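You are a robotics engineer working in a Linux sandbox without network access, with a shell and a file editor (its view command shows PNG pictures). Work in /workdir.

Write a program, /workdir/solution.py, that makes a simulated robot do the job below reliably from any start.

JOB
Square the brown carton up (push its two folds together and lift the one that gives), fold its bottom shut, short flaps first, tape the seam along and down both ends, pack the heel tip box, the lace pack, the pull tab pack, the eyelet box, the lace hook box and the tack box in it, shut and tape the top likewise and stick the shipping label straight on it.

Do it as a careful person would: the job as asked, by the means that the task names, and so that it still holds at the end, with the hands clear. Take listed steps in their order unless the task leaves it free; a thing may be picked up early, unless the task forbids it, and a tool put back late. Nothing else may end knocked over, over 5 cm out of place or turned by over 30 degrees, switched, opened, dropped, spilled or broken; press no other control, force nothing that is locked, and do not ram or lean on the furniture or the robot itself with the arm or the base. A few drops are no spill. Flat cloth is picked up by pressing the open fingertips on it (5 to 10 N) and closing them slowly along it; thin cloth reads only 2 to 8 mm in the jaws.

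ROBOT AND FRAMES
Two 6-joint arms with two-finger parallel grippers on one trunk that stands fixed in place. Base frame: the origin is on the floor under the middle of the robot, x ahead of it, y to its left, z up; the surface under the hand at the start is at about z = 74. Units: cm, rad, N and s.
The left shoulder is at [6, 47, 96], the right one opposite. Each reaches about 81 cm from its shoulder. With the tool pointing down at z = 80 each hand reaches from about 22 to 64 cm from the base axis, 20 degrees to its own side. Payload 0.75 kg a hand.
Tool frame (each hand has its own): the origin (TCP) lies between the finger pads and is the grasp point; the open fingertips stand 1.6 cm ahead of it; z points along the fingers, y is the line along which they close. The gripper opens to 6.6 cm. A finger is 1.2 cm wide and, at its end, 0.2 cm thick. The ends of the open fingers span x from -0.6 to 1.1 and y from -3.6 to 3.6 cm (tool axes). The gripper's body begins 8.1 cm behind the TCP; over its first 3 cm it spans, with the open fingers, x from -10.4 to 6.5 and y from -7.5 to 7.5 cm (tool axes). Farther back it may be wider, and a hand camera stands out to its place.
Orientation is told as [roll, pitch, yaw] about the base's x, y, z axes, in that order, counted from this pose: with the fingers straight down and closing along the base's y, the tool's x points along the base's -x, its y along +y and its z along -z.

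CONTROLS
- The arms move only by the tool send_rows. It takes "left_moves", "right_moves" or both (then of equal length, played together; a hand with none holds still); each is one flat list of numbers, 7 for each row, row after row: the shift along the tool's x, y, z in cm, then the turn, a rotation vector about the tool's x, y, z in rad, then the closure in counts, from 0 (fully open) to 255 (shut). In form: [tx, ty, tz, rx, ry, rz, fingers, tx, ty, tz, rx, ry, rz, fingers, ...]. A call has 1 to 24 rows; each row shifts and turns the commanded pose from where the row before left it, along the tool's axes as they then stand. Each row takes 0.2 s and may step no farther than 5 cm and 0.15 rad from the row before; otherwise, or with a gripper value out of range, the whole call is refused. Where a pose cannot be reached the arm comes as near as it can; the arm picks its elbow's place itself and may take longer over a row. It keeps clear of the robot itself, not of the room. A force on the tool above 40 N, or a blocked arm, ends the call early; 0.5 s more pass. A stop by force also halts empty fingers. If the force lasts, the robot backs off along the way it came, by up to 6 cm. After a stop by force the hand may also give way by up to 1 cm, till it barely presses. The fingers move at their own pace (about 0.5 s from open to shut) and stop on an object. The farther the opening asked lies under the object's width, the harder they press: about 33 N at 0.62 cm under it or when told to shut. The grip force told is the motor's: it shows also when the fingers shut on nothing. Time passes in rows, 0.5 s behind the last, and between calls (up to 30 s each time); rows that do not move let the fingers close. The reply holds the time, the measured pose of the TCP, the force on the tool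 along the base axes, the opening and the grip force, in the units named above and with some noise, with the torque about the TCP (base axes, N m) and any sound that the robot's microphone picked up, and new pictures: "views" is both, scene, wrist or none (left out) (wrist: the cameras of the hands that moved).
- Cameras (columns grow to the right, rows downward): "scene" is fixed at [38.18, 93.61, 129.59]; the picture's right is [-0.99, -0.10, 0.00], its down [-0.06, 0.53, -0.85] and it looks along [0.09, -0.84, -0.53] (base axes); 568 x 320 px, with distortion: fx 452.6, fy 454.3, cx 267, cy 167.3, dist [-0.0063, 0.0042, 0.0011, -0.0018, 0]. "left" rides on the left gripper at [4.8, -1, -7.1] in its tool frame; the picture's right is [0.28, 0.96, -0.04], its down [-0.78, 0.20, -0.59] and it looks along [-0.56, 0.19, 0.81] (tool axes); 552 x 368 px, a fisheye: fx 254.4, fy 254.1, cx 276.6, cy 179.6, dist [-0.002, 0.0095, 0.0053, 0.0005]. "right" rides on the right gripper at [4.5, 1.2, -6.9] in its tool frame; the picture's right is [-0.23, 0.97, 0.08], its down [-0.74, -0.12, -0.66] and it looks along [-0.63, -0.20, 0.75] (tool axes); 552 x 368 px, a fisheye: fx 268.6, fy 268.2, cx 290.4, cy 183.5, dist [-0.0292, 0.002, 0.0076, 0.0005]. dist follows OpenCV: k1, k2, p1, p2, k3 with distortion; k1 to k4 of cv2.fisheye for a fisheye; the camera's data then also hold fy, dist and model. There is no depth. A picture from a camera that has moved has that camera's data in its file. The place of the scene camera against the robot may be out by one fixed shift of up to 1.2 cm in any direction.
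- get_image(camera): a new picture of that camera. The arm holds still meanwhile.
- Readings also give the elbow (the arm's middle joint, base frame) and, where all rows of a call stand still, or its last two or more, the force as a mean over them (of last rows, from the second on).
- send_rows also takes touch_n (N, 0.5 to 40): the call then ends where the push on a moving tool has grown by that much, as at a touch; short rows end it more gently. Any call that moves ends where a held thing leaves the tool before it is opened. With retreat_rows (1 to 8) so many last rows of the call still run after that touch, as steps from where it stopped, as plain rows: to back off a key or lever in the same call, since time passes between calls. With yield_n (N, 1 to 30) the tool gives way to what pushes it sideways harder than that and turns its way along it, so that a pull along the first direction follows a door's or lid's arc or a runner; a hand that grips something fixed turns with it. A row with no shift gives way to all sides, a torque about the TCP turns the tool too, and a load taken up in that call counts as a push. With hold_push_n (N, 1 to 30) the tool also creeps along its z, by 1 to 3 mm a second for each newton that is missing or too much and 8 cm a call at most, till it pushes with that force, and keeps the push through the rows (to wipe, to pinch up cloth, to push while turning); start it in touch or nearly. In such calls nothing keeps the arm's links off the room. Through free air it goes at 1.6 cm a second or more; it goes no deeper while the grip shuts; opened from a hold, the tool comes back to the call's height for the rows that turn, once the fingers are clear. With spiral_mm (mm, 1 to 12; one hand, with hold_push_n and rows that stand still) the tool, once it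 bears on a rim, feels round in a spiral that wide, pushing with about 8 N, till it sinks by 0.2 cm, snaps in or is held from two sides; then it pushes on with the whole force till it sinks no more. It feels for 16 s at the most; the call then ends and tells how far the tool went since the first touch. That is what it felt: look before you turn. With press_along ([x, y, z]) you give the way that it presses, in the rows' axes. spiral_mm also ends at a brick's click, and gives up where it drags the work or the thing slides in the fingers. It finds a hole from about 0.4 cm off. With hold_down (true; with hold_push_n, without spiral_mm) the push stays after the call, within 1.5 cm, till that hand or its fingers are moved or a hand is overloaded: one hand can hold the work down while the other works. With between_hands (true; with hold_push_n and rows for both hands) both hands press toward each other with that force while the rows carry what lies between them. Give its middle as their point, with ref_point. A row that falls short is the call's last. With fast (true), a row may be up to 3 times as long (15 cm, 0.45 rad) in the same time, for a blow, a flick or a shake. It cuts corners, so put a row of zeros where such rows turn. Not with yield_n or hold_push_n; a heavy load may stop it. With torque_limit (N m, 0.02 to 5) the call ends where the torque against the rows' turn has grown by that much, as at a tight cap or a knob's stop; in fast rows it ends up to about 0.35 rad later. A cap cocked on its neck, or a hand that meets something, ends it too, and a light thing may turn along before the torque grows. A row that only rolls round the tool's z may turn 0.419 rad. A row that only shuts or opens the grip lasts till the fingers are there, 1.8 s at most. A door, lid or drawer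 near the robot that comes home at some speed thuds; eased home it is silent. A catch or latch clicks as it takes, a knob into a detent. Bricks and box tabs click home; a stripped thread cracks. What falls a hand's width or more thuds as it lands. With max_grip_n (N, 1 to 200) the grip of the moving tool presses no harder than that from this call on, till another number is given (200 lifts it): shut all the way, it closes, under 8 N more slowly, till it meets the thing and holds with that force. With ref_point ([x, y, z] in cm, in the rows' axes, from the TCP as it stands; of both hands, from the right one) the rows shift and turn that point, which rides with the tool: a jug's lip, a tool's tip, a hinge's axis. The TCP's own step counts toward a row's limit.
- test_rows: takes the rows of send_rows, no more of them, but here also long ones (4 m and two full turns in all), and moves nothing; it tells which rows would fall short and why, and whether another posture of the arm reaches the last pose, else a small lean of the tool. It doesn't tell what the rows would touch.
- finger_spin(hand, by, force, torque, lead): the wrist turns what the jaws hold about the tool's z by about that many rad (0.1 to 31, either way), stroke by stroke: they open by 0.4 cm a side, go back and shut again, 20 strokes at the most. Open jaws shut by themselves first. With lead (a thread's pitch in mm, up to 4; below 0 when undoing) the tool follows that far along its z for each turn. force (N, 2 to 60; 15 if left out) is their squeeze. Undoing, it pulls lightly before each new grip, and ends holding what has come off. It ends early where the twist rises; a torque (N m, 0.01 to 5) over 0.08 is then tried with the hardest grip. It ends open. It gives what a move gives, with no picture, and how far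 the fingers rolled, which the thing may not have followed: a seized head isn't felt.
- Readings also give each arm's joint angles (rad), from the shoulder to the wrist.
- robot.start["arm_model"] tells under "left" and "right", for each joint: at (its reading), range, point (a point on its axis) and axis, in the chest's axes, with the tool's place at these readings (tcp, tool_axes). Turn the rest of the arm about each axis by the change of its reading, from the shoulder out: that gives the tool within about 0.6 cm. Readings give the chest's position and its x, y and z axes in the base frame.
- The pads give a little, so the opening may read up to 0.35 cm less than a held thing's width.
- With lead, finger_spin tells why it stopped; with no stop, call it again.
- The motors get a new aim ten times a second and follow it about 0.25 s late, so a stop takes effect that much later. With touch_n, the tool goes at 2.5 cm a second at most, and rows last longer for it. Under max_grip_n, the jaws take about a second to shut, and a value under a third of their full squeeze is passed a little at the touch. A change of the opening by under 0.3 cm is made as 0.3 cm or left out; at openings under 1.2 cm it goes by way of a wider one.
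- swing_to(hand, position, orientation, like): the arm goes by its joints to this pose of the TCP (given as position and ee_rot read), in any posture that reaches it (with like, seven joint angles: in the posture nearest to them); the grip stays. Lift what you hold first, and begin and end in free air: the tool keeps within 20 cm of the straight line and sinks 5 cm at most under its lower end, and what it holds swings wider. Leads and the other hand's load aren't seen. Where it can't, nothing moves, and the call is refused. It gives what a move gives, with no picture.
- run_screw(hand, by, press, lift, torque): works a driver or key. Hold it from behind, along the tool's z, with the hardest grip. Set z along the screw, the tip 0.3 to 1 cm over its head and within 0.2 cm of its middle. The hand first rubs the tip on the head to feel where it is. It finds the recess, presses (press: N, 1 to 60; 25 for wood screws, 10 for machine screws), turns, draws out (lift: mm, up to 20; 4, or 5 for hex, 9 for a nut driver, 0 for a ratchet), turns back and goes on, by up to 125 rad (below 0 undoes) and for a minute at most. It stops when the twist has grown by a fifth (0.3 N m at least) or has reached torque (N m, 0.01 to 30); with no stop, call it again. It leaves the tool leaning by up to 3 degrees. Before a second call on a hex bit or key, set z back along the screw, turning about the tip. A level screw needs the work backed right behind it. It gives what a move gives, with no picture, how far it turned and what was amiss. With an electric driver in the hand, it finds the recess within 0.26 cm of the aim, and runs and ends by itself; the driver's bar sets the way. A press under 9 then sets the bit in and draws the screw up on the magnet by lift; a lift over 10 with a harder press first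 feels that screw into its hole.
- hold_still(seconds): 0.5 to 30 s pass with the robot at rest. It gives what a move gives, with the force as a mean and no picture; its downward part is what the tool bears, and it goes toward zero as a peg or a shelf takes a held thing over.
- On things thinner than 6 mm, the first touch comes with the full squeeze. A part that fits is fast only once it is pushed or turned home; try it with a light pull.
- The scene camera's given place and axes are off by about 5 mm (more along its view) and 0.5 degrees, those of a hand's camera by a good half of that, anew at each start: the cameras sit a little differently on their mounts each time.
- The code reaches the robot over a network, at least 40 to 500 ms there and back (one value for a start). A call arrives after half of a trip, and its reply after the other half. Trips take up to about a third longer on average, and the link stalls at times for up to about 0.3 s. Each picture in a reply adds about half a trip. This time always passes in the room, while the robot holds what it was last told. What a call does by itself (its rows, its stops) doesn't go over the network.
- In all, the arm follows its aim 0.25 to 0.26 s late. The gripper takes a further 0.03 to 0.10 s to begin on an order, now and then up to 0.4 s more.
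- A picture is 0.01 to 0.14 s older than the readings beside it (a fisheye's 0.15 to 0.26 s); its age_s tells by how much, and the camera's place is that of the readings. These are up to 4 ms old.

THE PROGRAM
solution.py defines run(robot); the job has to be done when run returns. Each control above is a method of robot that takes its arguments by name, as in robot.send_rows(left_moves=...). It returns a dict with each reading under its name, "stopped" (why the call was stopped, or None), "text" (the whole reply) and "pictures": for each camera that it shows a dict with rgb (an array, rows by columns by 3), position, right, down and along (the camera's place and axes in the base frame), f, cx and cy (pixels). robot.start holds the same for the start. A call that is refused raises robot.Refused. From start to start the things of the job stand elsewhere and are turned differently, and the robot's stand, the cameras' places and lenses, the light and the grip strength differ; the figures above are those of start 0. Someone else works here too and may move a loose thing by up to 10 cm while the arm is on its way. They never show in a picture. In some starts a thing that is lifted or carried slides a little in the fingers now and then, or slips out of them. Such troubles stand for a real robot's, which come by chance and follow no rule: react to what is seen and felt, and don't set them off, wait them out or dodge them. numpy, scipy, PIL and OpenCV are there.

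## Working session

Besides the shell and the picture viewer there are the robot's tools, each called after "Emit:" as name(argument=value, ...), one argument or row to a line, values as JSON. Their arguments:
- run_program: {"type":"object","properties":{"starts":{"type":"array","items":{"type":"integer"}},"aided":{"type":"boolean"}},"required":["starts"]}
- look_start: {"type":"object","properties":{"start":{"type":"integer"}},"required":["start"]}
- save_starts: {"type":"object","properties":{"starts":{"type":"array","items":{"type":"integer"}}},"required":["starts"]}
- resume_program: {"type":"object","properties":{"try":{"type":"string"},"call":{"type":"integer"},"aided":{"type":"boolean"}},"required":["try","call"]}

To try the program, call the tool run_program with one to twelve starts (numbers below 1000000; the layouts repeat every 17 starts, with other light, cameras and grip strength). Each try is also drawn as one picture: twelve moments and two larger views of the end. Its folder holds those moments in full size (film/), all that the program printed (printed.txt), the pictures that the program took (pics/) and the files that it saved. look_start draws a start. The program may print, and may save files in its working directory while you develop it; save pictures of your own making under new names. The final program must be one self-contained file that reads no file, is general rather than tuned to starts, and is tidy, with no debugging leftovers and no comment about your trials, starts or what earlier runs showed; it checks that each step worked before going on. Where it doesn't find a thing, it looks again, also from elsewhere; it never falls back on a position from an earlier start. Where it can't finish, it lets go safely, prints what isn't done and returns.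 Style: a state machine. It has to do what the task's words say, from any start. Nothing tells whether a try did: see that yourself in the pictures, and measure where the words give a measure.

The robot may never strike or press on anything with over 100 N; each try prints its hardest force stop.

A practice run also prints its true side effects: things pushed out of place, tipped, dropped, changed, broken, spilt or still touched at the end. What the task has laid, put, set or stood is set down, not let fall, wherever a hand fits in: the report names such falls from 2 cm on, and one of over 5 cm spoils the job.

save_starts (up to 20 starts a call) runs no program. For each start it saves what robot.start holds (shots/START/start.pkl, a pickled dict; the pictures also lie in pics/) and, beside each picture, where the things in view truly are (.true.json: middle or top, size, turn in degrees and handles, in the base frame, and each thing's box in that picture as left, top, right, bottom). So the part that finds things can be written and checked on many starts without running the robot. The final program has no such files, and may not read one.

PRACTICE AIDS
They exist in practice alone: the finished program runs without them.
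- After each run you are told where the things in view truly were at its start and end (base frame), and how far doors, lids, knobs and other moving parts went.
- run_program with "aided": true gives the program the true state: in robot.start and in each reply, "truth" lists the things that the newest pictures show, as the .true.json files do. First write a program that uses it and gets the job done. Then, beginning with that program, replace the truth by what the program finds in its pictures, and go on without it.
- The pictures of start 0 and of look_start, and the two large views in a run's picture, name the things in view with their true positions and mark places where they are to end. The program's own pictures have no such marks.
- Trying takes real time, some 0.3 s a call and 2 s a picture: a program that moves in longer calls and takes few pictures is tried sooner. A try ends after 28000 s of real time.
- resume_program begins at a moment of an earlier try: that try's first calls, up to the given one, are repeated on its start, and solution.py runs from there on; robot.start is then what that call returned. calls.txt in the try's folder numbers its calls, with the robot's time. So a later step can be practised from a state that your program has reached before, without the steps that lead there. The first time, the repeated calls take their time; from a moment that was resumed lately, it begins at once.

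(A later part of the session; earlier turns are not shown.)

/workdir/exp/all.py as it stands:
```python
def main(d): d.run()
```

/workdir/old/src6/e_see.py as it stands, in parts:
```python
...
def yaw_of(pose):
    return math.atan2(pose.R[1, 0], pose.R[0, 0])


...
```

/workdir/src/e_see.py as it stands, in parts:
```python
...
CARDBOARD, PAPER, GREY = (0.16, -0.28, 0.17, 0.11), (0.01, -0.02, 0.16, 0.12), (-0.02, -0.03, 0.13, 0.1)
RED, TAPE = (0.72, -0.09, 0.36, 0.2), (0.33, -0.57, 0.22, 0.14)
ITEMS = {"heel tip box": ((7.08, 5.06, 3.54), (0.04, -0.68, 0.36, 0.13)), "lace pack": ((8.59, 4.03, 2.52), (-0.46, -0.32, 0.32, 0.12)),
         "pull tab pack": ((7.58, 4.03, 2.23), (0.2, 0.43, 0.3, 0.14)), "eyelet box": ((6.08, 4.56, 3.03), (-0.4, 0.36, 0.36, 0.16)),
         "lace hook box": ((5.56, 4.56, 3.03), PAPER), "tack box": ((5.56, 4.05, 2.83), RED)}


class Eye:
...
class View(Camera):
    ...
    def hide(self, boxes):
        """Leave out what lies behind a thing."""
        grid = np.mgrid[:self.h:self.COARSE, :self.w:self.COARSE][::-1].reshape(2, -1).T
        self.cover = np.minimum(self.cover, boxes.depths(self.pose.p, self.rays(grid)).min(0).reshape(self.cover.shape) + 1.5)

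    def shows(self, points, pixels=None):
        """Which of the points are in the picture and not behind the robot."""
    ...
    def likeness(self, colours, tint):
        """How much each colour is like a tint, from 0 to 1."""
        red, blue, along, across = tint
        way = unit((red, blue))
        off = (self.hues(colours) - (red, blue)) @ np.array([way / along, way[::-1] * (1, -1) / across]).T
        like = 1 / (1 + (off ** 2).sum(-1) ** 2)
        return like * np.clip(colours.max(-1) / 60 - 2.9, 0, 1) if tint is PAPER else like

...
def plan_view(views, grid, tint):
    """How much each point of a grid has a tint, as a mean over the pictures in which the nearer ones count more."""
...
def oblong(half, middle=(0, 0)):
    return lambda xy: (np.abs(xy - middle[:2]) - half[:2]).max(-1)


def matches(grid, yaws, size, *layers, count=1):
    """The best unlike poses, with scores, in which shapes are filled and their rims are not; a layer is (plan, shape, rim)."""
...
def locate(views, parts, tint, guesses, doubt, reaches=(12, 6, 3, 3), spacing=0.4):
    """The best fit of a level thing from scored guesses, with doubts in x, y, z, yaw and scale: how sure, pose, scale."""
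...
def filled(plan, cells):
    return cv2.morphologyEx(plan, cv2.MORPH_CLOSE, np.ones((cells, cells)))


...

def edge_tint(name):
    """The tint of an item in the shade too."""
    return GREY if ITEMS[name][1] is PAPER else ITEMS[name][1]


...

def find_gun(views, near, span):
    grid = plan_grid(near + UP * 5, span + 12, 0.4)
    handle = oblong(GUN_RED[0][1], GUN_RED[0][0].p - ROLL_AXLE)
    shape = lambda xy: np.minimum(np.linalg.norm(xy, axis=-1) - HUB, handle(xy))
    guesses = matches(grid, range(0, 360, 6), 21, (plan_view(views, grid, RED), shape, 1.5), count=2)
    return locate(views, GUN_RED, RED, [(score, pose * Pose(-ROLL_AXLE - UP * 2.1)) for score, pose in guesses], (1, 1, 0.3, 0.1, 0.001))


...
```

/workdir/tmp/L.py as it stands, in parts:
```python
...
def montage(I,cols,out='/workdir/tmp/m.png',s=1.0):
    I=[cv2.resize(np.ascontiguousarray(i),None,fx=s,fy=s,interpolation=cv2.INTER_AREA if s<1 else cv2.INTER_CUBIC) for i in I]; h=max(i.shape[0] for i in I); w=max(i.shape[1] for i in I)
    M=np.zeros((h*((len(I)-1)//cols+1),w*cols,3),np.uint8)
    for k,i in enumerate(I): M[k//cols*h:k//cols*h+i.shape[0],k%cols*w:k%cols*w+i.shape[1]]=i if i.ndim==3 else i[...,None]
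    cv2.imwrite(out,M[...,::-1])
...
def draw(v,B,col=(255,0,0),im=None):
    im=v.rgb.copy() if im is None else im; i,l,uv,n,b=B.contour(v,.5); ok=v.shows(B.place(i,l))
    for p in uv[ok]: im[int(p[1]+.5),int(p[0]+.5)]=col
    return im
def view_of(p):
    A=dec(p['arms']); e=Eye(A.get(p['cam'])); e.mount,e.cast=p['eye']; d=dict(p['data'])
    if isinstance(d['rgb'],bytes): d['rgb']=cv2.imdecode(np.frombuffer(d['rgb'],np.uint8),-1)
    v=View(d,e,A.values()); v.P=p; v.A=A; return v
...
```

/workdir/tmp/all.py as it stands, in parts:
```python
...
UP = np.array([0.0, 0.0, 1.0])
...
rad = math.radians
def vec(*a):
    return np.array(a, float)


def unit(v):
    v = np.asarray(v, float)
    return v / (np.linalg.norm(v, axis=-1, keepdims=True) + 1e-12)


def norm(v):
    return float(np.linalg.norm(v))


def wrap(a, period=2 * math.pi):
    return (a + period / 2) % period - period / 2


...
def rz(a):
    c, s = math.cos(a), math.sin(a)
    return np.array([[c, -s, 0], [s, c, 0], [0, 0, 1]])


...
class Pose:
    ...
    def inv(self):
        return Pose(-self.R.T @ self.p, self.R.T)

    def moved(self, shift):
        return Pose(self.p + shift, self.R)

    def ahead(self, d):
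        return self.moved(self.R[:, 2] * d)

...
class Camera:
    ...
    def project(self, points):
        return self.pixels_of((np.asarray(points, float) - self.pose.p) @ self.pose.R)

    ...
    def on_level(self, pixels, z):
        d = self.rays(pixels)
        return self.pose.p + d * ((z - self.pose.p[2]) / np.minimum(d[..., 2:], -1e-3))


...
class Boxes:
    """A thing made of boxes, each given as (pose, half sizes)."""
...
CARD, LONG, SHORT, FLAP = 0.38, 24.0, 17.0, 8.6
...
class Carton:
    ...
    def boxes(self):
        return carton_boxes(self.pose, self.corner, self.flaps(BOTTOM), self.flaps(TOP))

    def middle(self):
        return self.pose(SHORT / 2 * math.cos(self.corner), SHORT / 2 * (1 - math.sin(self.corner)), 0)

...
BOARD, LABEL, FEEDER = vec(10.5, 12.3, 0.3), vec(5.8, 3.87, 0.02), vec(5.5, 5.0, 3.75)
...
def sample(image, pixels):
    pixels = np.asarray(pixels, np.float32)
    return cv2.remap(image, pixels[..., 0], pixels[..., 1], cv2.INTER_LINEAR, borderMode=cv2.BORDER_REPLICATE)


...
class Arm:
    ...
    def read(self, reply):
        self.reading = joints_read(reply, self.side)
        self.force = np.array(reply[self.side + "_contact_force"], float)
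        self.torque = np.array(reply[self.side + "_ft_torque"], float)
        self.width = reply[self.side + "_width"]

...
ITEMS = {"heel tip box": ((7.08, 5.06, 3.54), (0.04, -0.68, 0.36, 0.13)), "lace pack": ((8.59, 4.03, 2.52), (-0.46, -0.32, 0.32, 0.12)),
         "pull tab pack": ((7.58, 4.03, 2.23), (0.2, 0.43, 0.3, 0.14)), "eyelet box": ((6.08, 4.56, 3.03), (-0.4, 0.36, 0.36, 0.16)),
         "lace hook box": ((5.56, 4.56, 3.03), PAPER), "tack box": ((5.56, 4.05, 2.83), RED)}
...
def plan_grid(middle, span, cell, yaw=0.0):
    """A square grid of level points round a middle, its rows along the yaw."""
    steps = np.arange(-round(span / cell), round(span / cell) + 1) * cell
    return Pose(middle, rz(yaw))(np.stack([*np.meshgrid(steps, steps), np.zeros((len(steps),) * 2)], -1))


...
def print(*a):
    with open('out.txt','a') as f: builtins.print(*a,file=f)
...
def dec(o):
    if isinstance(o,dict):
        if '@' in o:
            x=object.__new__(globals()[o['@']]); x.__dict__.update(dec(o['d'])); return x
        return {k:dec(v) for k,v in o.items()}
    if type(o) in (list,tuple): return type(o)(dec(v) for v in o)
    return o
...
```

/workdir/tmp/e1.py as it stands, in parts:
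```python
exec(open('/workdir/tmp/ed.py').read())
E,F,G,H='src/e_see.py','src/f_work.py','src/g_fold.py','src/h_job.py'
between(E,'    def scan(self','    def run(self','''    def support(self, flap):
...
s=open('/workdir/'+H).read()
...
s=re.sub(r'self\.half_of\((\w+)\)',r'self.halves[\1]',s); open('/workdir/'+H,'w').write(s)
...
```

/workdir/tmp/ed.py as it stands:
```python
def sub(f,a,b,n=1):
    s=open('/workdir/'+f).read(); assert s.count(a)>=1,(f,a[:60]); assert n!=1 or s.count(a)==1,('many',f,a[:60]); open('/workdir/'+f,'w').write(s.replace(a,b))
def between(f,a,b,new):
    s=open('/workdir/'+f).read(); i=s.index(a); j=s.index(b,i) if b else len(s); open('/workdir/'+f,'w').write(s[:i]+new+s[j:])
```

View /workdir/tmp/m.png

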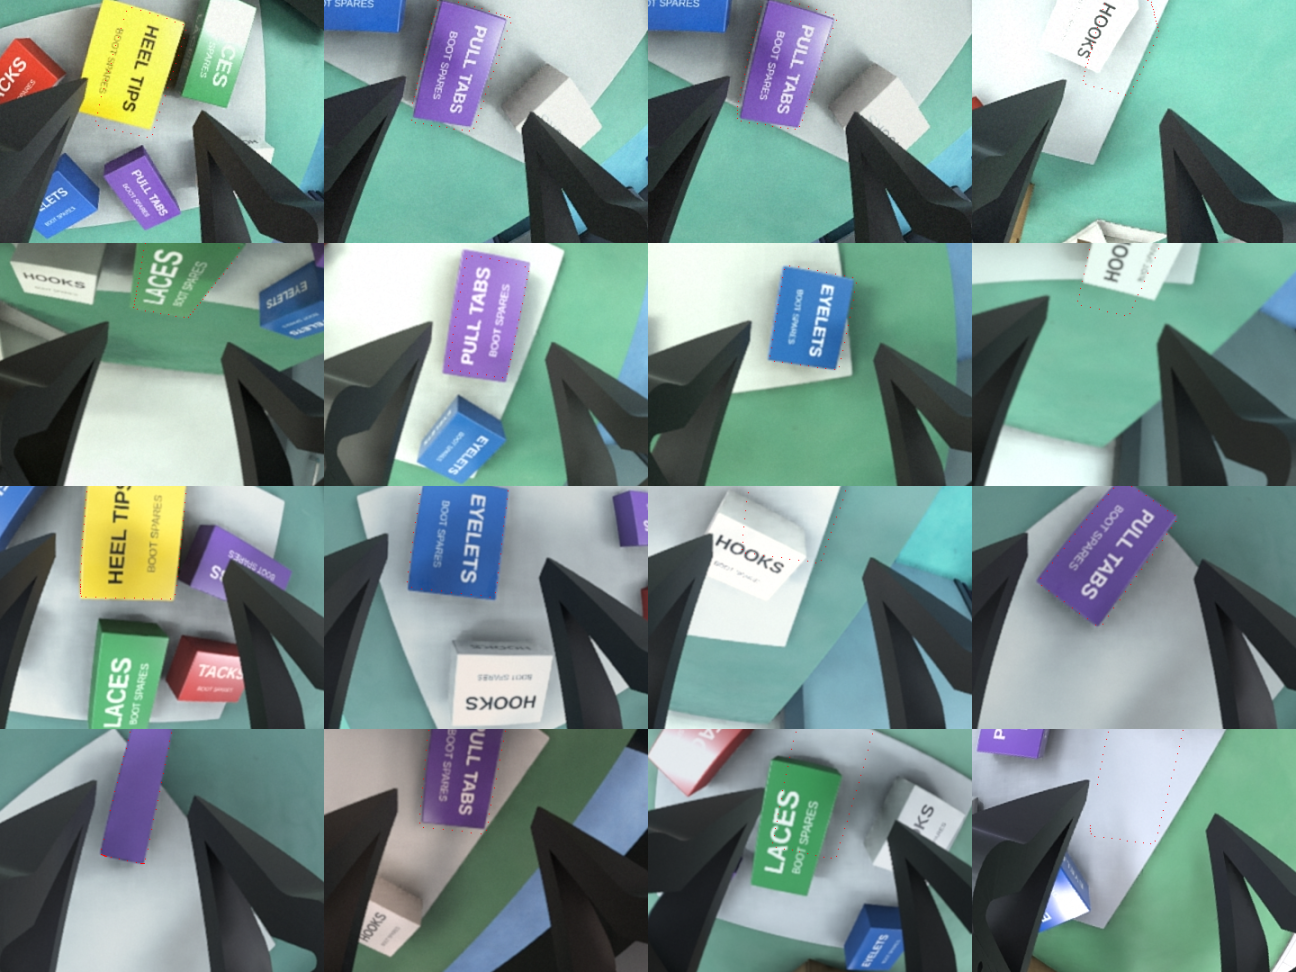

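```bash
cd /workdir && ls runs | grep -E "^07[0-9]|^08" | tr '\n' ' '; cat > tmp/i2.py <<'E'
import sys; sys.path.insert(0,'/workdir/tmp')
from L import *
S=[]
for d in sorted(glob.glob('/workdir/runs/083*')+glob.glob('/workdir/runs/07[5-7]*')):
    if not os.path.exists(d+'/pics.pkl'): continue
    run=d.split('/')[-1]; P=pickle.load(open(d+'/pics.pkl','rb')); T={}; stock=[]; last={}
    for p in P:
        for t in p['truth'] or (): T[t['name']]=t
        p['T']={n:T[n] for n in list(ITEMS)+['spares board'] if n in T}; p['fresh']=[t['name'] for t in p['truth'] or () if t['name'] in ITEMS]; p['truth']=None
        if p['cam']!='left': continue
        if 'take_stock' in p['tag'] and 'search' not in p['tag']: stock.append(p)
        elif 'see_item' in p['tag']: S.append((run,'see',[p]))
        elif 'confirm' in p['tag'] and 'pack_item' in p['tag']: S.append((run,'confirm',[p]))
        elif 'see_inside' in p['tag'] and 'see_carton' not in p['tag']: S.append((run,'inside',[p]))
    if len(stock)>=3: S.append((run,'stock',stock[:3])); print(run,[round(T[n]['size'][0]/ITEMS[n][0][0],2) for n in ITEMS],np.round(np.array(T['heel tip box']['size'])/ITEMS['heel tip box'][0],3))
pickle.dump(S,open('/workdir/tmp/items.pkl','wb')); import collections; print(collections.Counter(s[1] for s in S))
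ims=[]
for run,kind,g in S:
    if kind=='stock':
        p=g[0]; t=g[-1]['T']['lace hook box']; v=view_of(p); s=t['size'][0]/5.56
        grid=plan_grid(t['centre']+p['off']+UP*t['size'][2]/2,4*s,0.05*s,rad(t['yaw'])); ims.append(sample(v.rgb,v.project(grid))[::-1])
montage(ims,7)
E
python3 tmp/i2.py
```

```text
070_start0 070_start1 070_start10 070_start11 070_start2 070_start3 070_start4 070_start5 070_start6 070_start7 070_start8 070_start9 071_start12 071_start13 071_start14 071_start15 071_start16 072_start0 072_start10 072_start2 073_start0 073_start2 074_start0 075_start0 075_start1 075_start2 075_start4 076_start0 076_start2 076_start4 077_start102 077_start103 077_start104 077_start105 077_start106 077_start107 077_start108 077_start109 078_start104 079_start107 080_start107 081_start107 082_start1 083_start1 083_start10 083_start11 083_start12 083_start13 083_start14 083_start15 083_start16 083_start2 083_start6 083_start8 083_start9 075_start0 [1.05, 1.04, 1.04, 1.05, 1.04, 1.04] [1.04 1.05 1.04]
075_start1 [1.07, 0.97, 0.96, 1.07, 1.06, 1.06] [1.07 1.07 1.07]
075_start2 [1.02, 0.95, 0.95, 1.02, 1.01, 1.01] [1.02 1.01 1.02]
075_start4 [1.05, 1.02, 1.03, 1.05, 1.04, 1.04] [1.04 1.05 1.04]
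076_start0 [1.05, 1.04, 1.04, 1.05, 1.04, 1.04] [1.04 1.05 1.04]
076_start2 [1.02, 0.95, 0.95, 1.02, 1.01, 1.01] [1.02 1.01 1.02]
076_start4 [1.05, 1.02, 1.03, 1.05, 1.04, 1.04] [1.04 1.05 1.04]
077_start102 [1.05, 1.04, 1.04, 1.05, 1.04, 1.04] [1.04 1.05 1.04]
077_start103 [1.07, 0.97, 0.96, 1.07, 1.06, 1.06] [1.07 1.07 1.07]
077_start104 [1.02, 0.95, 0.95, 1.02, 1.01, 1.01] [1.02 1.01 1.02]
077_start105 [0.96, 1.04, 1.03, 0.97, 0.97, 0.97] [0.96 0.97 0.96]
077_start106 [1.05, 1.02, 1.03, 1.05, 1.04, 1.04] [1.04 1.05 1.04]
077_start107 [0.96, 0.97, 0.96, 0.95, 0.95, 0.95] [0.96 0.97 0.96]
077_start108 [0.93, 1.07, 1.07, 0.92, 0.94, 0.94] [0.93 0.93 0.93]
077_start109 [1.0, 1.02, 1.03, 1.0, 1.01, 1.01] [1.   1.01 0.99]
083_start1 [1.07, 0.97, 0.96, 1.07, 1.06, 1.06] [1.07 1.07 1.07]
083_start10 [1.02, 0.98, 0.98, 1.02, 1.03, 1.03] [1.02 1.03 1.02]
083_start11 [0.95, 1.06, 1.06, 0.95, 0.95, 0.95] [0.95 0.95 0.96]
083_start12 [0.97, 0.94, 0.95, 0.97, 0.97, 0.97] [0.97 0.97 0.99]
083_start13 [1.02, 1.04, 1.03, 1.02, 1.03, 1.03] [1.02 1.03 1.02]
083_start14 [1.0, 1.02, 1.03, 1.0, 1.01, 1.01] [1.   0.99 0.99]
083_start15 [0.96, 0.92, 0.92, 0.95, 0.95, 0.95] [0.96 0.95 0.96]
083_start16 [0.96, 0.92, 0.92, 0.95, 0.95, 0.95] [0.96 0.97 0.96]
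083_start2 [1.02, 0.95, 0.95, 1.02, 1.01, 1.01] [1.02 1.01 1.02]
083_start6 [0.93, 1.07, 1.07, 0.92, 0.94, 0.94] [0.93 0.93 0.93]
083_start8 [1.06, 1.06, 1.06, 1.05, 1.06, 1.06] [1.06 1.07 1.07]
083_start9 [1.03, 0.98, 0.98, 1.04, 1.03, 1.03] [1.03 1.03 1.02]
Counter({'inside': 145, 'confirm': 114, 'see': 111, 'stock': 27})
```

View /workdir/tmp/m.png

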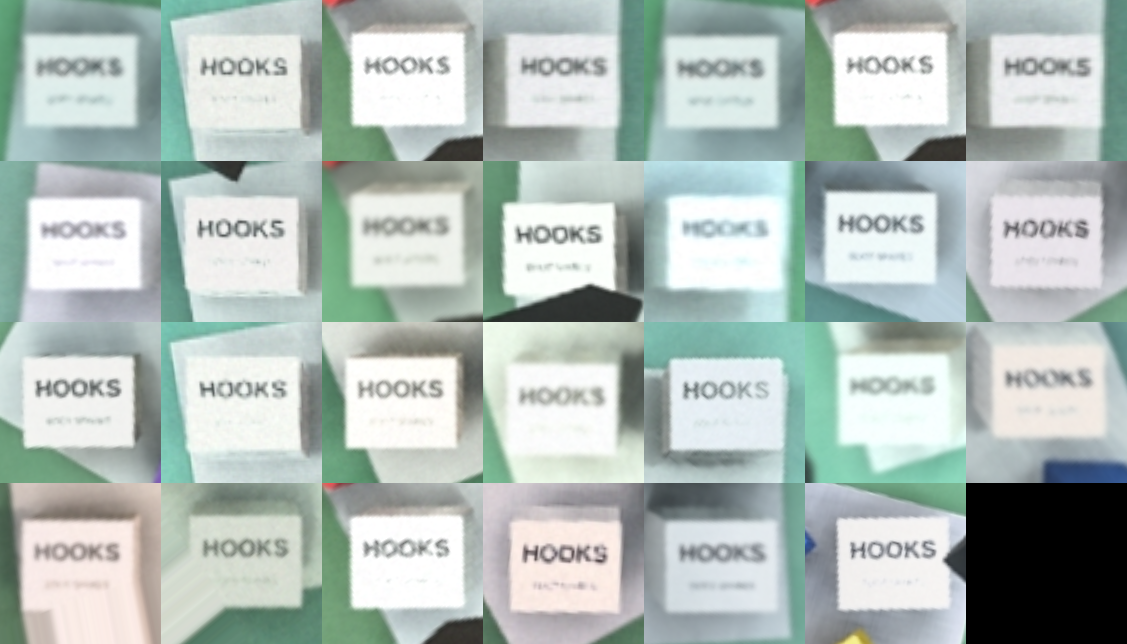

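```bash
cd /workdir && python3 - <<'E'
import sys; sys.path.insert(0,'tmp')
from ed import *
between('src/e_see.py','def edge_tint(name):','def find_gun(','''def find_word(views, word, half, near, span):
    """A pale face with a dark word on it, on the level of a place and within a span of it: how sure, and its pose."""
    cell = half[0] / 28
    grid, spots = plan_grid(near, span + 4, cell), plan_grid((0, 0, 0), 36, 1)
    face = np.zeros((290, 290), np.uint8)
    face[55:235, 35:255] = 255
    ink = cv2.putText(np.zeros_like(face), word, (56, 135), cv2.FONT_HERSHEY_SIMPLEX, 1.69, 255, 6)
    ink = cv2.GaussianBlur(np.float32(cv2.line(ink, (84, 182), (206, 182), 35, 16)), (0, 0), 4)
    found = []
    for view in views:
        colours = sample(view.colour, view.project(grid))
        pale = np.float32(view.likeness(filled(colours, 9), GREY) * view.shows(grid))
        dark = -np.log(colours.mean(2) + 20)
        dark -= dark.mean()
        for yaw in np.radians(np.arange(0, 360, 5)):
            at = 145 + (spots @ rz(yaw))[..., :2] * (4, -4)
            weight = np.float32(sample(face, at)) / sample(face, at).sum()
            mark = sample(ink, at) - (sample(ink, at) * weight).sum()
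            mean = lambda plan, kernel=1: cv2.filter2D(plan, -1, weight * kernel)
            score = mean(dark, mark) / np.sqrt((np.abs(mean(dark ** 2) - mean(dark) ** 2) + 3e-4) * (weight * mark ** 2).sum())
            score *= np.minimum(2 * mean(pale), 1)
            found.append((score.max(), Pose(grid.reshape(-1, 3)[score.argmax()], rz(yaw))))
    return max(found, key=lambda entry: entry[0])


def find_item(views, name, half, near, span, size_doubt=0.01):
    """An item of these half sizes, on the level of a place and within a span of it; its pose is that of its lower face."""
    tint, top, parts = ITEMS[name][1], UP * 2 * half[2], [(Pose(half * UP), half)]
    if name in WORDS and half[0] > half[1] > half[2]:
        sure, pose = find_word(views, WORDS[name], half, near + top, span)
        return 2 * sure - 0.85, pose.moved(-top), None
    grid = plan_grid(near + top, span + 5, 0.2)
    plan = plan_view(views, grid, tint)
    face, words = (filled(plan, 5), oblong(half), 0.8), (1.5 * (filled(plan, 5) - plan), oblong(half * (0.75, 0.6, 1)), 0.8)
    guesses = [(score, pose.moved(-top)) for score, pose in matches(grid, range(0, 180, 6), 6, face, words, count=4)]
    return locate(views, parts, tint, guesses, (0.5, 0.5, 0.15, 0.1, size_doubt))


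''')
sub('src/e_see.py','''((5.56, 4.05, 2.83), RED)}
''','''((5.56, 4.05, 2.83), RED)}
WORDS = {"lace hook box": "HOOKS"}
''')
E
cat > tmp/i3.py <<'E'
import sys; sys.path.insert(0,'/workdir/tmp')
from L import *
S=pickle.load(open('/workdir/tmp/items.pkl','rb')); kinds=sys.argv[1].split(','); name='lace hook box'; R=[]; ims=[]
t0=time.time()
for run,kind,g in S:
    if kind not in kinds or run<'076': continue
    p=g[-1]; t=p['T'][name]; half=np.array(t['size'])/2; foot=t['centre']+p['off']-UP*half[2]; V=[view_of(q) for q in g]; c=dec(p['carton'])
    inside=norm(foot[:2]-c.middle()[:2])<13 and kind=='inside'
    if kind=='inside':
        V[0].hide(c.boxes()); near=vec(*c.middle()[:2],p['table']+2*CARD); span=9
        if not inside and len(R)%2: R.append(None); continue
    else:
        near=foot+(2,-3,0); span=11
        if kind!='stock' and norm(V[0].on_level(V[0].c,foot[2])[:2]-foot[:2])>6: continue
    sure,pose,_=find_item(V,name,half,near,span); e=norm(pose.p[:2]-foot[:2]); ey=math.degrees(wrap(rad(t['yaw'])-yaw_of(pose)))
    R.append((kind+('' if kind!='inside' else str(inside)),sure,e,abs(ey),*pose.inv()(foot)[:2]))
    if (kind!='inside' or inside) and (sure<0.55 or e>1 or abs(ey)>6) or (kind=='inside' and not inside and sure>0.3): print(run,kind,inside,p['n'],round(sure,2),round(e,1),round(ey)); ims.append(draw(V[0],Boxes([(pose.ahead(half[2]),half)])))
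R=[r for r in R if r]
for k in sorted({r[0] for r in R}):
    a=np.array([r[1:] for r in R if r[0]==k]); print(k,len(a),'min',a.min(0),'med',np.median(a,0),'max',a.max(0))
print(time.time()-t0,len(R))
if ims: montage(ims[:6],3,'/workdir/tmp/m%s.png'%kinds[0],s=0.8)
E
python3 tmp/i3.py stock,see,confirm > tmp/a.txt 2>&1 & python3 tmp/i3.py inside; wait; cat tmp/a.txt
```

```text
077_start103 inside True 334 0.45 0.1 -2
077_start103 inside True 353 0.48 0.2 -2
077_start107 inside True 321 0.45 0.1 2
077_start107 inside True 337 0.4 0.1 2
077_start108 inside True 631 0.43 0.1 1
077_start108 inside True 649 0.5 0.1 1
077_start109 inside True 340 0.42 0.2 1
077_start109 inside True 358 0.44 0.2 1
083_start1 inside True 420 0.54 0.3 2
083_start1 inside True 440 0.53 0.3 2
083_start10 inside True 355 0.47 0.1 0
083_start10 inside True 371 0.43 0.3 0
083_start11 inside True 335 0.39 0.1 3
083_start11 inside True 353 0.36 0.1 3
083_start15 inside True 361 0.39 0.2 2
083_start15 inside True 377 0.42 0.3 2
083_start16 inside True 316 0.45 0.1 1
083_start16 inside True 332 0.5 0.1 1
083_start2 inside True 347 0.39 0.1 -3
083_start2 inside True 363 0.41 0.0 -3
083_start8 inside True 370 0.5 0.1 -1
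083_start8 inside True 386 0.51 0.1 -1
083_start9 inside True 371 0.52 0.1 -3
083_start9 inside True 387 0.47 0.1 -3
insideFalse 57 min [ -0.83  21.92   5.   -51.06 -41.64] med [ -0.73  37.26  97.   -22.28  -1.66] max [ -0.5   57.56 180.    57.48  32.4 ]
insideTrue 24 min [ 0.36  0.04  0.   -0.16 -0.24] med [ 0.45  0.13  2.   -0.05  0.05] max [0.54 0.29 3.   0.14 0.26]
85.0248670578003 81
077_start102 confirm False 408 0.43 11.2 -80
077_start102 see False 444 0.3 11.9 -75
077_start102 see False 464 0.42 4.2 0
077_start103 see False 280 0.45 2.3 1
077_start109 confirm False 284 0.38 16.5 78
083_start1 see False 318 0.28 5.0 -85
083_start1 see False 336 0.3 5.0 -90
083_start1 see False 354 0.28 5.1 -85
083_start10 see False 282 0.34 2.4 -2
083_start14 see False 512 0.53 1.5 175
083_start9 confirm False 340 0.38 4.8 88
confirm 7 min [  0.38   0.2    0.    -0.2  -16.3 ] med [ 0.58  0.95  4.    0.03 -0.03] max [ 0.94 16.48 88.   10.64  4.65]
see 18 min [ 0.28  0.05  0.   -1.31 -2.35] med [ 0.69  0.3   2.   -0.15 -0.01] max [  0.88  11.85 175.    11.69   4.97]
stock 23 min [ 0.58  0.03  0.   -0.4  -0.67] med [ 0.85  0.2   1.   -0.03  0.  ] max [0.97 0.67 3.   0.31 0.35]
114.88557958602905 48
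```

View /workdir/tmp/mstock.png

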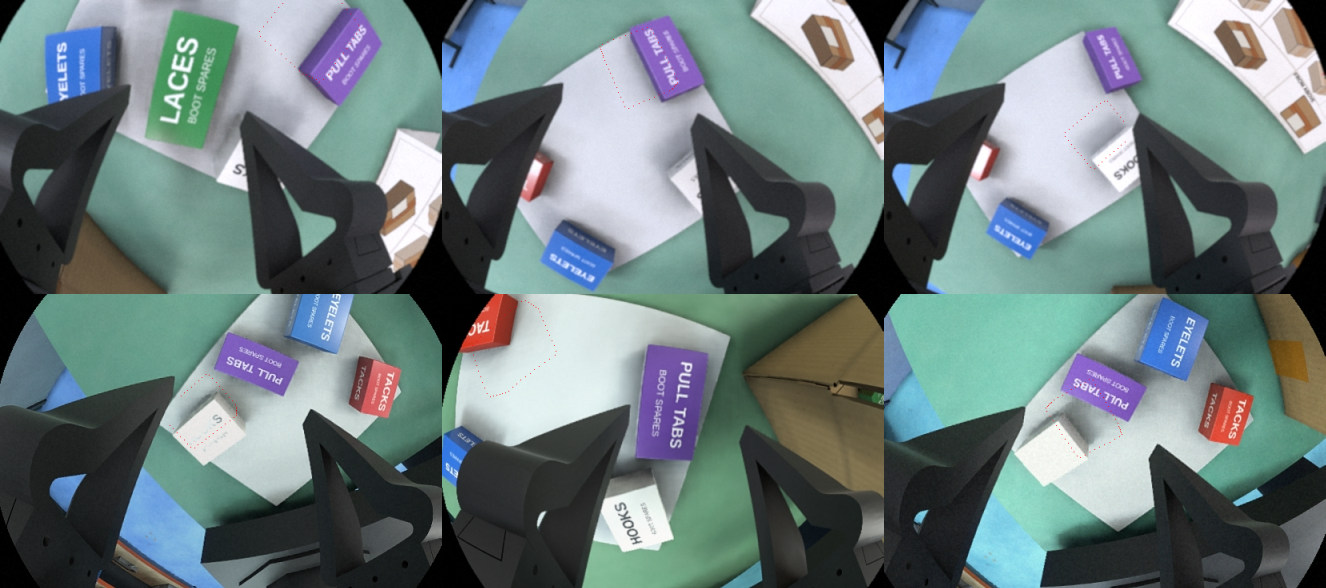

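```bash
cd /workdir && python3 - <<'E'
import sys; sys.path.insert(0,'tmp')
from ed import *
between('src/e_see.py','''        colours = sample(view.colour, view.project(grid))
        pale''','''        for yaw in np.radians(np.arange(0, 360, 5))''','''        colours = sample(view.colour, view.project(grid))
        ground = filled(colours, 13)
        pale = np.float32(view.likeness(ground, GREY) * view.shows(grid))
        dark = 1 - (colours.mean(2) + 20) / (ground.mean(2) + 20)
''')
sub('src/e_see.py','return 2 * sure - 0.85, pose','return sure, pose')
sub('src/e_see.py','+ 3e-4)','+ 1e-4)')
sub('tmp/i3.py','sure<0.55 or','sure<0.6 or')
sub('tmp/i3.py','sure>0.3)','sure>0.4)')
E
python3 tmp/i3.py stock,see,confirm > tmp/a.txt 2>&1 & python3 tmp/i3.py inside; wait; cat tmp/a.txt
```

```text
insideFalse 57 min [  0.01  17.36   6.   -57.05 -51.73] med [  0.08  38.71  96.   -25.33   4.68] max [  0.24  57.09 180.    49.55  39.51]
insideTrue 24 min [ 0.86  0.04  0.   -0.15 -0.17] med [ 0.89  0.13  2.   -0.02  0.07] max [0.91 0.25 3.   0.14 0.25]
85.38865399360657 81
077_start102 confirm False 408 0.73 14.9 65
077_start102 see False 444 0.69 11.3 75
077_start102 see False 464 0.71 12.3 -70
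077_start103 see False 280 0.74 2.4 1
077_start106 stock False 59 0.74 1.5 179
083_start1 see False 318 0.74 2.4 0
083_start1 see False 336 0.68 3.8 -180
083_start1 see False 354 0.69 3.8 -180
083_start10 see False 282 0.78 3.8 178
083_start14 see False 512 0.77 1.5 175
confirm 7 min [ 0.73  0.1   0.   -0.23 -0.95] med [ 0.86  0.25  1.   -0.02 -0.09] max [ 0.92 14.9  65.    0.21 14.9 ]
see 18 min [ 0.68  0.05  0.   -5.58 -9.82] med [ 0.84  0.3   2.    0.05 -0.01] max [  0.91  12.29 180.    12.28   3.74]
stock 23 min [ 0.74  0.03  0.   -0.4  -0.67] med [ 0.91  0.2   1.   -0.03  0.02] max [  0.93   1.46 179.     0.31   1.44]
113.42655348777771 48
```

```bash
cd /workdir && python3 - <<'E'
import sys; sys.path.insert(0,'tmp')
from ed import *
sub('src/e_see.py','''            score *= np.minimum(2 * mean(pale), 1)
''','''            score *= np.minimum(2 * mean(pale), 1) * squarely
''')
sub('src/e_see.py','''        for yaw in np.radians(np.arange(0, 360, 5))''','''        squarely = 0.85 + 0.15 * unit(view.pose.p - grid)[..., 2]
        for yaw in np.radians(np.arange(0, 360, 5))''')
between('src/e_see.py','def find_item(','def find_gun(','''def edge_tint(name):
    """The tint of an item in the shade too."""
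    return GREY if ITEMS[name][1] is PAPER else ITEMS[name][1]


def find_item(views, name, half, near, span, size_doubt=0.015):
    """An item of these half sizes, on the level of a place and within a span of it; its pose is that of its lower face."""
    top = UP * 2 * half[2]
    if name in WORDS and half[0] > half[1] > half[2]:
        match, pose = find_word(views, WORDS[name], half, near + top, span)
        return 4 * (match - 0.68), pose.moved(-top), 1.0
    grid = plan_grid(near + top, span + 5, 0.2)
    plan = plan_view(views, grid, ITEMS[name][1])
    face, words = (filled(plan, 5), oblong(half), 0.8), (1.5 * (filled(plan, 5) - plan), oblong(half * (0.75, 0.6, 1)), 0.8)
    guesses = [(score, pose.moved(-top)) for score, pose in matches(grid, range(0, 180, 6), 6, face, words, count=4)]
    return locate(views, [(Pose(top / 2), half)], edge_tint(name), guesses, (0.5, 0.5, 0.25, 0.1, size_doubt))


def find_tumbled(views, name, half, near, span):
    """An item that may have come to lie on another face: how sure, its pose, and its half sizes as it lies."""
    found = [(*find_item(views, name, half, near, span)[:2], half)]
    for sizes in np.sort(half)[[[2, 1, 0], [2, 0, 1], [1, 0, 2]]]:
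        if found[0][0] < 0.6 and sizes[2] != half[2]:
            sure, pose, _ = find_item(views, name, sizes, near, span)
            found.append((sure - 0.15, pose, sizes))
    return max(found, key=lambda entry: entry[0])


''')
E
cat > tmp/i4.py <<'E'
import sys; sys.path.insert(0,'/workdir/tmp')
from L import *
S=pickle.load(open('/workdir/tmp/items.pkl','rb')); kinds=sys.argv[1].split(','); R=[]; ims=[]
for run,kind,g in S:
  if kind not in kinds or run<'077': continue
  p=g[-1]; V=[view_of(q) for q in g]; c=dec(p['carton']); sc={}; TH=dec(p['things'])
  if kind=='inside': V[0].hide(c.boxes())
  for name in ITEMS:
    t=p['T'][name]; half=np.array(t['size'])/2; foot=t['centre']+p['off']-UP*half[2]; inside=norm(foot[:2]-c.middle()[:2])<13
    if kind=='stock':
        sure,pose,s=find_item(V,name,vec(*ITEMS[name][0])/2,TH['board'][0][0].p+UP*BOARD[2],15,0.05); sc[name]=s,half[0]*2/ITEMS[name][0][0]; h=half
    elif kind=='inside':
        if name not in TH or (not inside and name!=[n for n in ITEMS if n in TH][:2][-1]): continue
        sure,pose,h=find_tumbled(V,name,half,vec(*c.middle()[:2],p['table']+2*CARD),9)
        if not inside and norm(pose.p[:2]-c.middle()[:2])>13: sure=0
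    else:
        if name not in TH or name!=[n for n in ITEMS if n in TH][0]: continue
        sure,pose,h=find_tumbled(V,name,half,TH[name][0][0].ahead(-TH[name][0][1][2]).p,11)
    e=norm(pose.p[:2]-foot[:2]); ey=math.degrees(wrap(rad(t['yaw'])-yaw_of(pose),math.pi)); pos=kind!='inside' or inside
    R.append((kind+str(pos),sure,e,abs(ey)))
    if pos and (sure<0.5 or e>0.9 or abs(ey)>6 or h[2]!=half[2]) or (not pos and sure>0.3): print(run,kind,name,inside,p['n'],round(sure,2),round(e,1),round(ey),h[2]==half[2]); ims.append(draw(V[0],Boxes([(pose.ahead(h[2]),h)]))[20:290,90:450])
  if sc: R.append(('scale',*[np.median([a-b for n,(a,b) in sc.items() if n.endswith(k) and n not in WORDS]) for k in ('box','pack')],0))
for k in sorted({r[0] for r in R}):
    a=np.array([r[1:] for r in R if r[0]==k]); print(k,len(a),'min',a.min(0),'med',np.median(a,0),'max',a.max(0))
if ims: montage(ims[:8],4,'/workdir/tmp/m%s.png'%kinds[0],s=0.9)
E
python3 tmp/i4.py stock,see > tmp/a.txt 2>&1 & python3 tmp/i4.py inside; wait; cat tmp/a.txt
```

```text
077_start108 inside lace pack True 577 0.36 0.4 1 False
077_start109 inside heel tip box True 255 0.22 2.4 -87 False
083_start13 inside heel tip box True 281 0.55 1.4 0 False
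083_start14 inside heel tip box True 442 0.45 1.4 89 True
083_start14 inside pull tab pack True 618 0.47 0.2 0 False
083_start15 inside heel tip box True 256 0.44 1.4 -90 True
083_start15 inside lace pack True 286 0.4 0.2 0 True
083_start2 inside heel tip box True 274 0.67 0.1 0 False
083_start2 inside lace pack True 292 0.34 0.3 -2 True
083_start8 inside lace pack True 311 0.33 0.4 0 True
083_start8 inside lace pack True 314 0.45 2.4 -2 False
insideFalse 121 min [-0.15  0.24  0.  ] med [ 0.   35.33 46.  ] max [ 0.2  57.43 90.  ]
insideTrue 88 min [0.22 0.01 0.  ] med [0.82 0.13 0.47] max [ 0.89  2.44 89.95]
077_start106 stock lace hook box False 59 0.11 1.4 -1 True
077_start108 stock lace hook box False 112 0.34 0.4 0 True
083_start1 see lace hook box False 387 0.37 0.3 0 True
083_start1 see lace hook box False 407 0.47 0.2 0 True
083_start10 see lace hook box False 342 0.39 0.6 0 False
083_start14 see pull tab pack False 601 0.7 0.5 -1 False
083_start14 stock lace hook box False 61 0.18 4.9 -90 True
083_start2 see heel tip box False 259 0.73 0.2 0 False
083_start6 stock lace hook box False 59 0.33 16.1 30 True
scale 20 min [-0.03 -0.03  0.  ] med [-0.02 -0.01  0.  ] max [-0.01 -0.    0.  ]
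seeTrue 111 min [0.37 0.05 0.  ] med [0.84 0.21 0.39] max [0.91 0.74 2.  ]
stockTrue 120 min [0.11 0.02 0.  ] med [0.89 0.22 0.33] max [ 0.99 16.12 90.  ]
```

```bash
cd /workdir && python3 -c "
import cv2,numpy as np
a=cv2.imread('tmp/minside.png'); b=cv2.imread('tmp/mstock.png'); cv2.imwrite('tmp/m.png',np.vstack([a,b]))"
```

```text
(no output)
```

View /workdir/tmp/m.png

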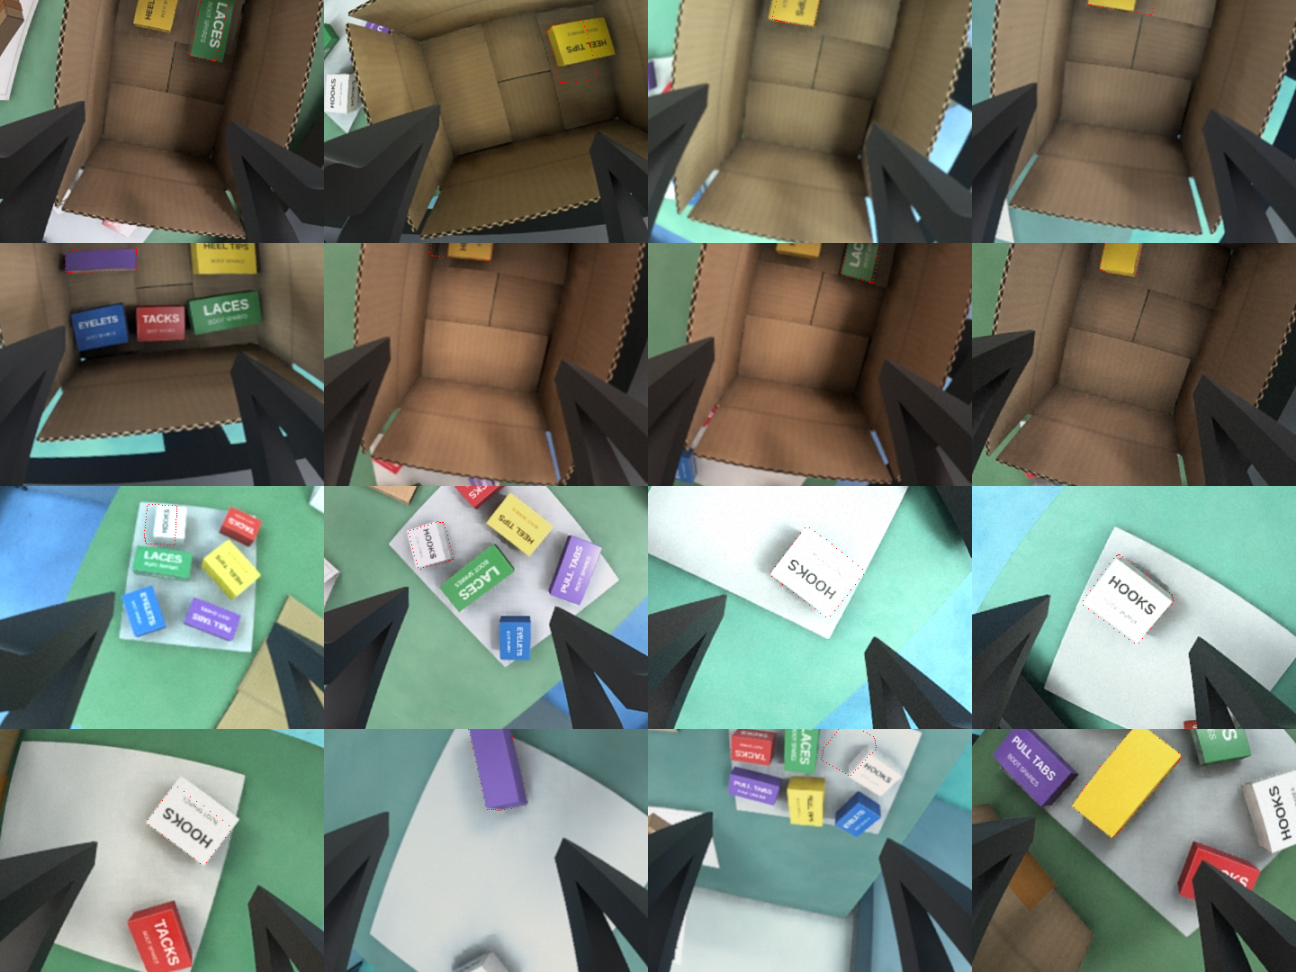

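```bash
cd /workdir && python3 - <<'E'
import sys; sys.path.insert(0,'tmp')
from ed import *
f='src/e_see.py'
sub(f,'''        dark = 1 - (colours.mean(2) + 20) / (ground.mean(2) + 20)
''','''        dark = cv2.GaussianBlur(1 - (colours.mean(2) + 20) / (ground.mean(2) + 20), (0, 0), 0.7)
''')
sub(f,'''        way = unit((red, blue))
        off = (self.hues(colours) - (red, blue)) @''','''        way, hues = unit((red, blue)), self.hues(colours)
        if tint in VIVID:
            hues = hues / np.maximum(hues @ way / math.hypot(red, blue), 1)[..., None]
        off = (hues - (red, blue)) @''')
between(f,'RED, TAPE = (0.72','WORDS = ','''TAPE = (0.33, -0.57, 0.22, 0.14)
VIVID = RED, YELLOW, GREEN, BLUE, PURPLE = ((0.72, -0.09, 0.36, 0.2), (0.04, -0.72, 0.3, 0.13), (-0.46, -0.32, 0.32, 0.14),
                                            (-0.4, 0.36, 0.36, 0.16), (0.2, 0.43, 0.3, 0.14))
ITEMS = {"heel tip box": ((7.08, 5.06, 3.54), YELLOW), "lace pack": ((8.59, 4.03, 2.52), GREEN),
         "pull tab pack": ((7.58, 4.03, 2.23), PURPLE), "eyelet box": ((6.08, 4.56, 3.03), BLUE),
         "lace hook box": ((5.56, 4.56, 3.03), PAPER), "tack box": ((5.56, 4.05, 2.83), RED)}
''')
between(f,'def find_tumbled(','def find_gun(','''def find_tumbled(views, name, half, near, span, size_doubt=0.015):
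    """An item that may lie on another face than these half sizes say: how sure, its pose, and its half sizes as it lies."""
    sure, pose, scale = find_item(views, name, half, near, span, size_doubt)
    found = [(sure, pose, half * scale)]
    for sizes in np.sort(half)[np.array([[2, 1, 0], [2, 0, 1], [1, 0, 2]])]:
        if found[0][0] < 0.7 and sizes[2] != half[2]:
            sure, pose, scale = find_item(views, name, sizes, near, span, size_doubt)
            found.append((sure - 0.1, pose, sizes * scale))
    return max(found, key=lambda entry: entry[0])


''')
sub('tmp/i4.py','''sure,pose,s=find_item(V,name,vec(*ITEMS[name][0])/2,TH['board'][0][0].p+UP*BOARD[2],15,0.05); sc[name]=s,half[0]*2/ITEMS[name][0][0]; h=half''',
'''s0=np.median([a for n,(a,b) in sc.items() if n[-3:]==name[-3:]] or [1]); sure,pose,h=find_tumbled(V,name,vec(*ITEMS[name][0])/2*s0,TH['board'][0][0].p+UP*BOARD[2],15,0.05); sc[name]=h.max()*2/ITEMS[name][0][0],half[0]*2/ITEMS[name][0][0]''')
s=open('tmp/i4.py').read().replace('h[2]!=half[2]','h.argmin()!=2').replace('h[2]==half[2]','h.argmin()==2'); open('tmp/i4.py','w').write(s)
E
python3 tmp/i4.py stock,see > tmp/a.txt 2>&1 & python3 tmp/i4.py inside; wait; cat tmp/a.txt
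```

```text
077_start102 inside heel tip box True 379 0.58 1.6 0 False
083_start13 inside heel tip box True 281 0.47 1.3 5 False
083_start14 inside pull tab pack True 618 0.52 0.2 0 False
083_start2 inside heel tip box True 274 0.67 0.2 0 False
083_start9 inside tack box True 387 0.73 0.6 -1 False
insideFalse 121 min [-0.1   0.24  0.  ] med [ 0.   34.92 46.  ] max [ 0.25 57.43 90.  ]
insideTrue 88 min [0.47 0.01 0.  ] med [0.83 0.12 0.47] max [0.9  1.55 4.55]
077_start106 stock lace hook box False 59 0.41 18.2 -88 False
077_start108 see heel tip box False 409 0.34 0.2 0 True
077_start108 see heel tip box False 445 0.36 0.3 0 True
077_start108 see heel tip box False 482 0.5 1.2 -89 False
077_start108 see heel tip box False 534 0.38 0.2 1 True
083_start10 see lace hook box False 342 0.46 0.2 -2 True
083_start11 see heel tip box False 236 0.38 0.4 1 True
083_start14 see pull tab pack False 601 0.75 0.5 -1 False
083_start14 stock lace hook box False 61 0.3 18.1 -23 False
083_start2 see heel tip box False 259 0.78 0.2 0 False
083_start9 see heel tip box False 249 0.24 1.1 0 False
scale 20 min [-0.03 -0.03  0.  ] med [-0.02 -0.01  0.  ] max [-0.01 -0.    0.  ]
seeTrue 111 min [0.24 0.06 0.  ] med [0.85 0.2  0.4 ] max [ 0.95  1.18 89.14]
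stockTrue 120 min [0.3  0.02 0.  ] med [0.89 0.2  0.32] max [ 1.   18.18 88.01]
```

```bash
cd /workdir && cat > tmp/i5.py <<'E'
import sys; sys.path.insert(0,'/workdir/tmp')
from L import *
S=pickle.load(open('/workdir/tmp/items.pkl','rb')); name='lace hook box'; D=[]
for run,kind,g in S:
    p=g[-1]; TH=dec(p['things'])
    if kind!='see' or run<'077' or [n for n in ITEMS if n in TH][0]!=name: continue
    t=p['T'][name]; half=np.array(t['size'])/2; v=view_of(p); m,pose=find_word([v],'HOOKS',half,t['centre']+p['off']+UP*half[2],2)
    grid=plan_grid(pose.p,36.25*half[0]/28,half[0]/28/4,rad(t['yaw'])); c=sample(v.colour,v.project(grid)); d=1-(c.mean(2)+20)/(filled(c,52).mean(2)+20); d=d[::-1][:290,:290]; D.append(d/d[55:235,35:255].std())
M=np.mean(D,0)
def ink(x):
    a=np.zeros((290,290),np.uint8)
    cv2.putText(a,'HOOKS',(int(x[0]),int(x[1])),cv2.FONT_HERSHEY_SIMPLEX,x[2]/100,255,int(x[3])); cv2.line(a,(145-int(x[4]),int(x[5])),(145+int(x[4]),int(x[5])),int(x[6])*3,int(x[7])); return cv2.GaussianBlur(np.float32(a),(0,0),4)
f=lambda x:np.corrcoef(ink(x)[55:235,35:255].ravel(),cv2.GaussianBlur(M,(0,0),2.8)[55:235,35:255].ravel())[0,1]
x=np.array([56,135,169,6,61,182,12,16]); print(len(D),f(x)); x0=x.copy(); rng=np.random.default_rng(0)
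for i in range(3000):
    y=np.maximum(x+rng.integers(-2,3,8)*(rng.random(8)<.4),1)
    if f(y)>f(x): x=y
print(x,f(x)); montage([np.uint8(np.clip(a/a[55:235,35:255].max()*255,0,255)) for a in (M,ink(x0),ink(x))],3)
E
python3 tmp/i5.py; python3 -c "import cv2;print(cv2.__version__)"
```

```text
15 0.9366452830524121
[ 58 134 163   5  61 183  16  14] 0.9620015340918334
4.12.0
```

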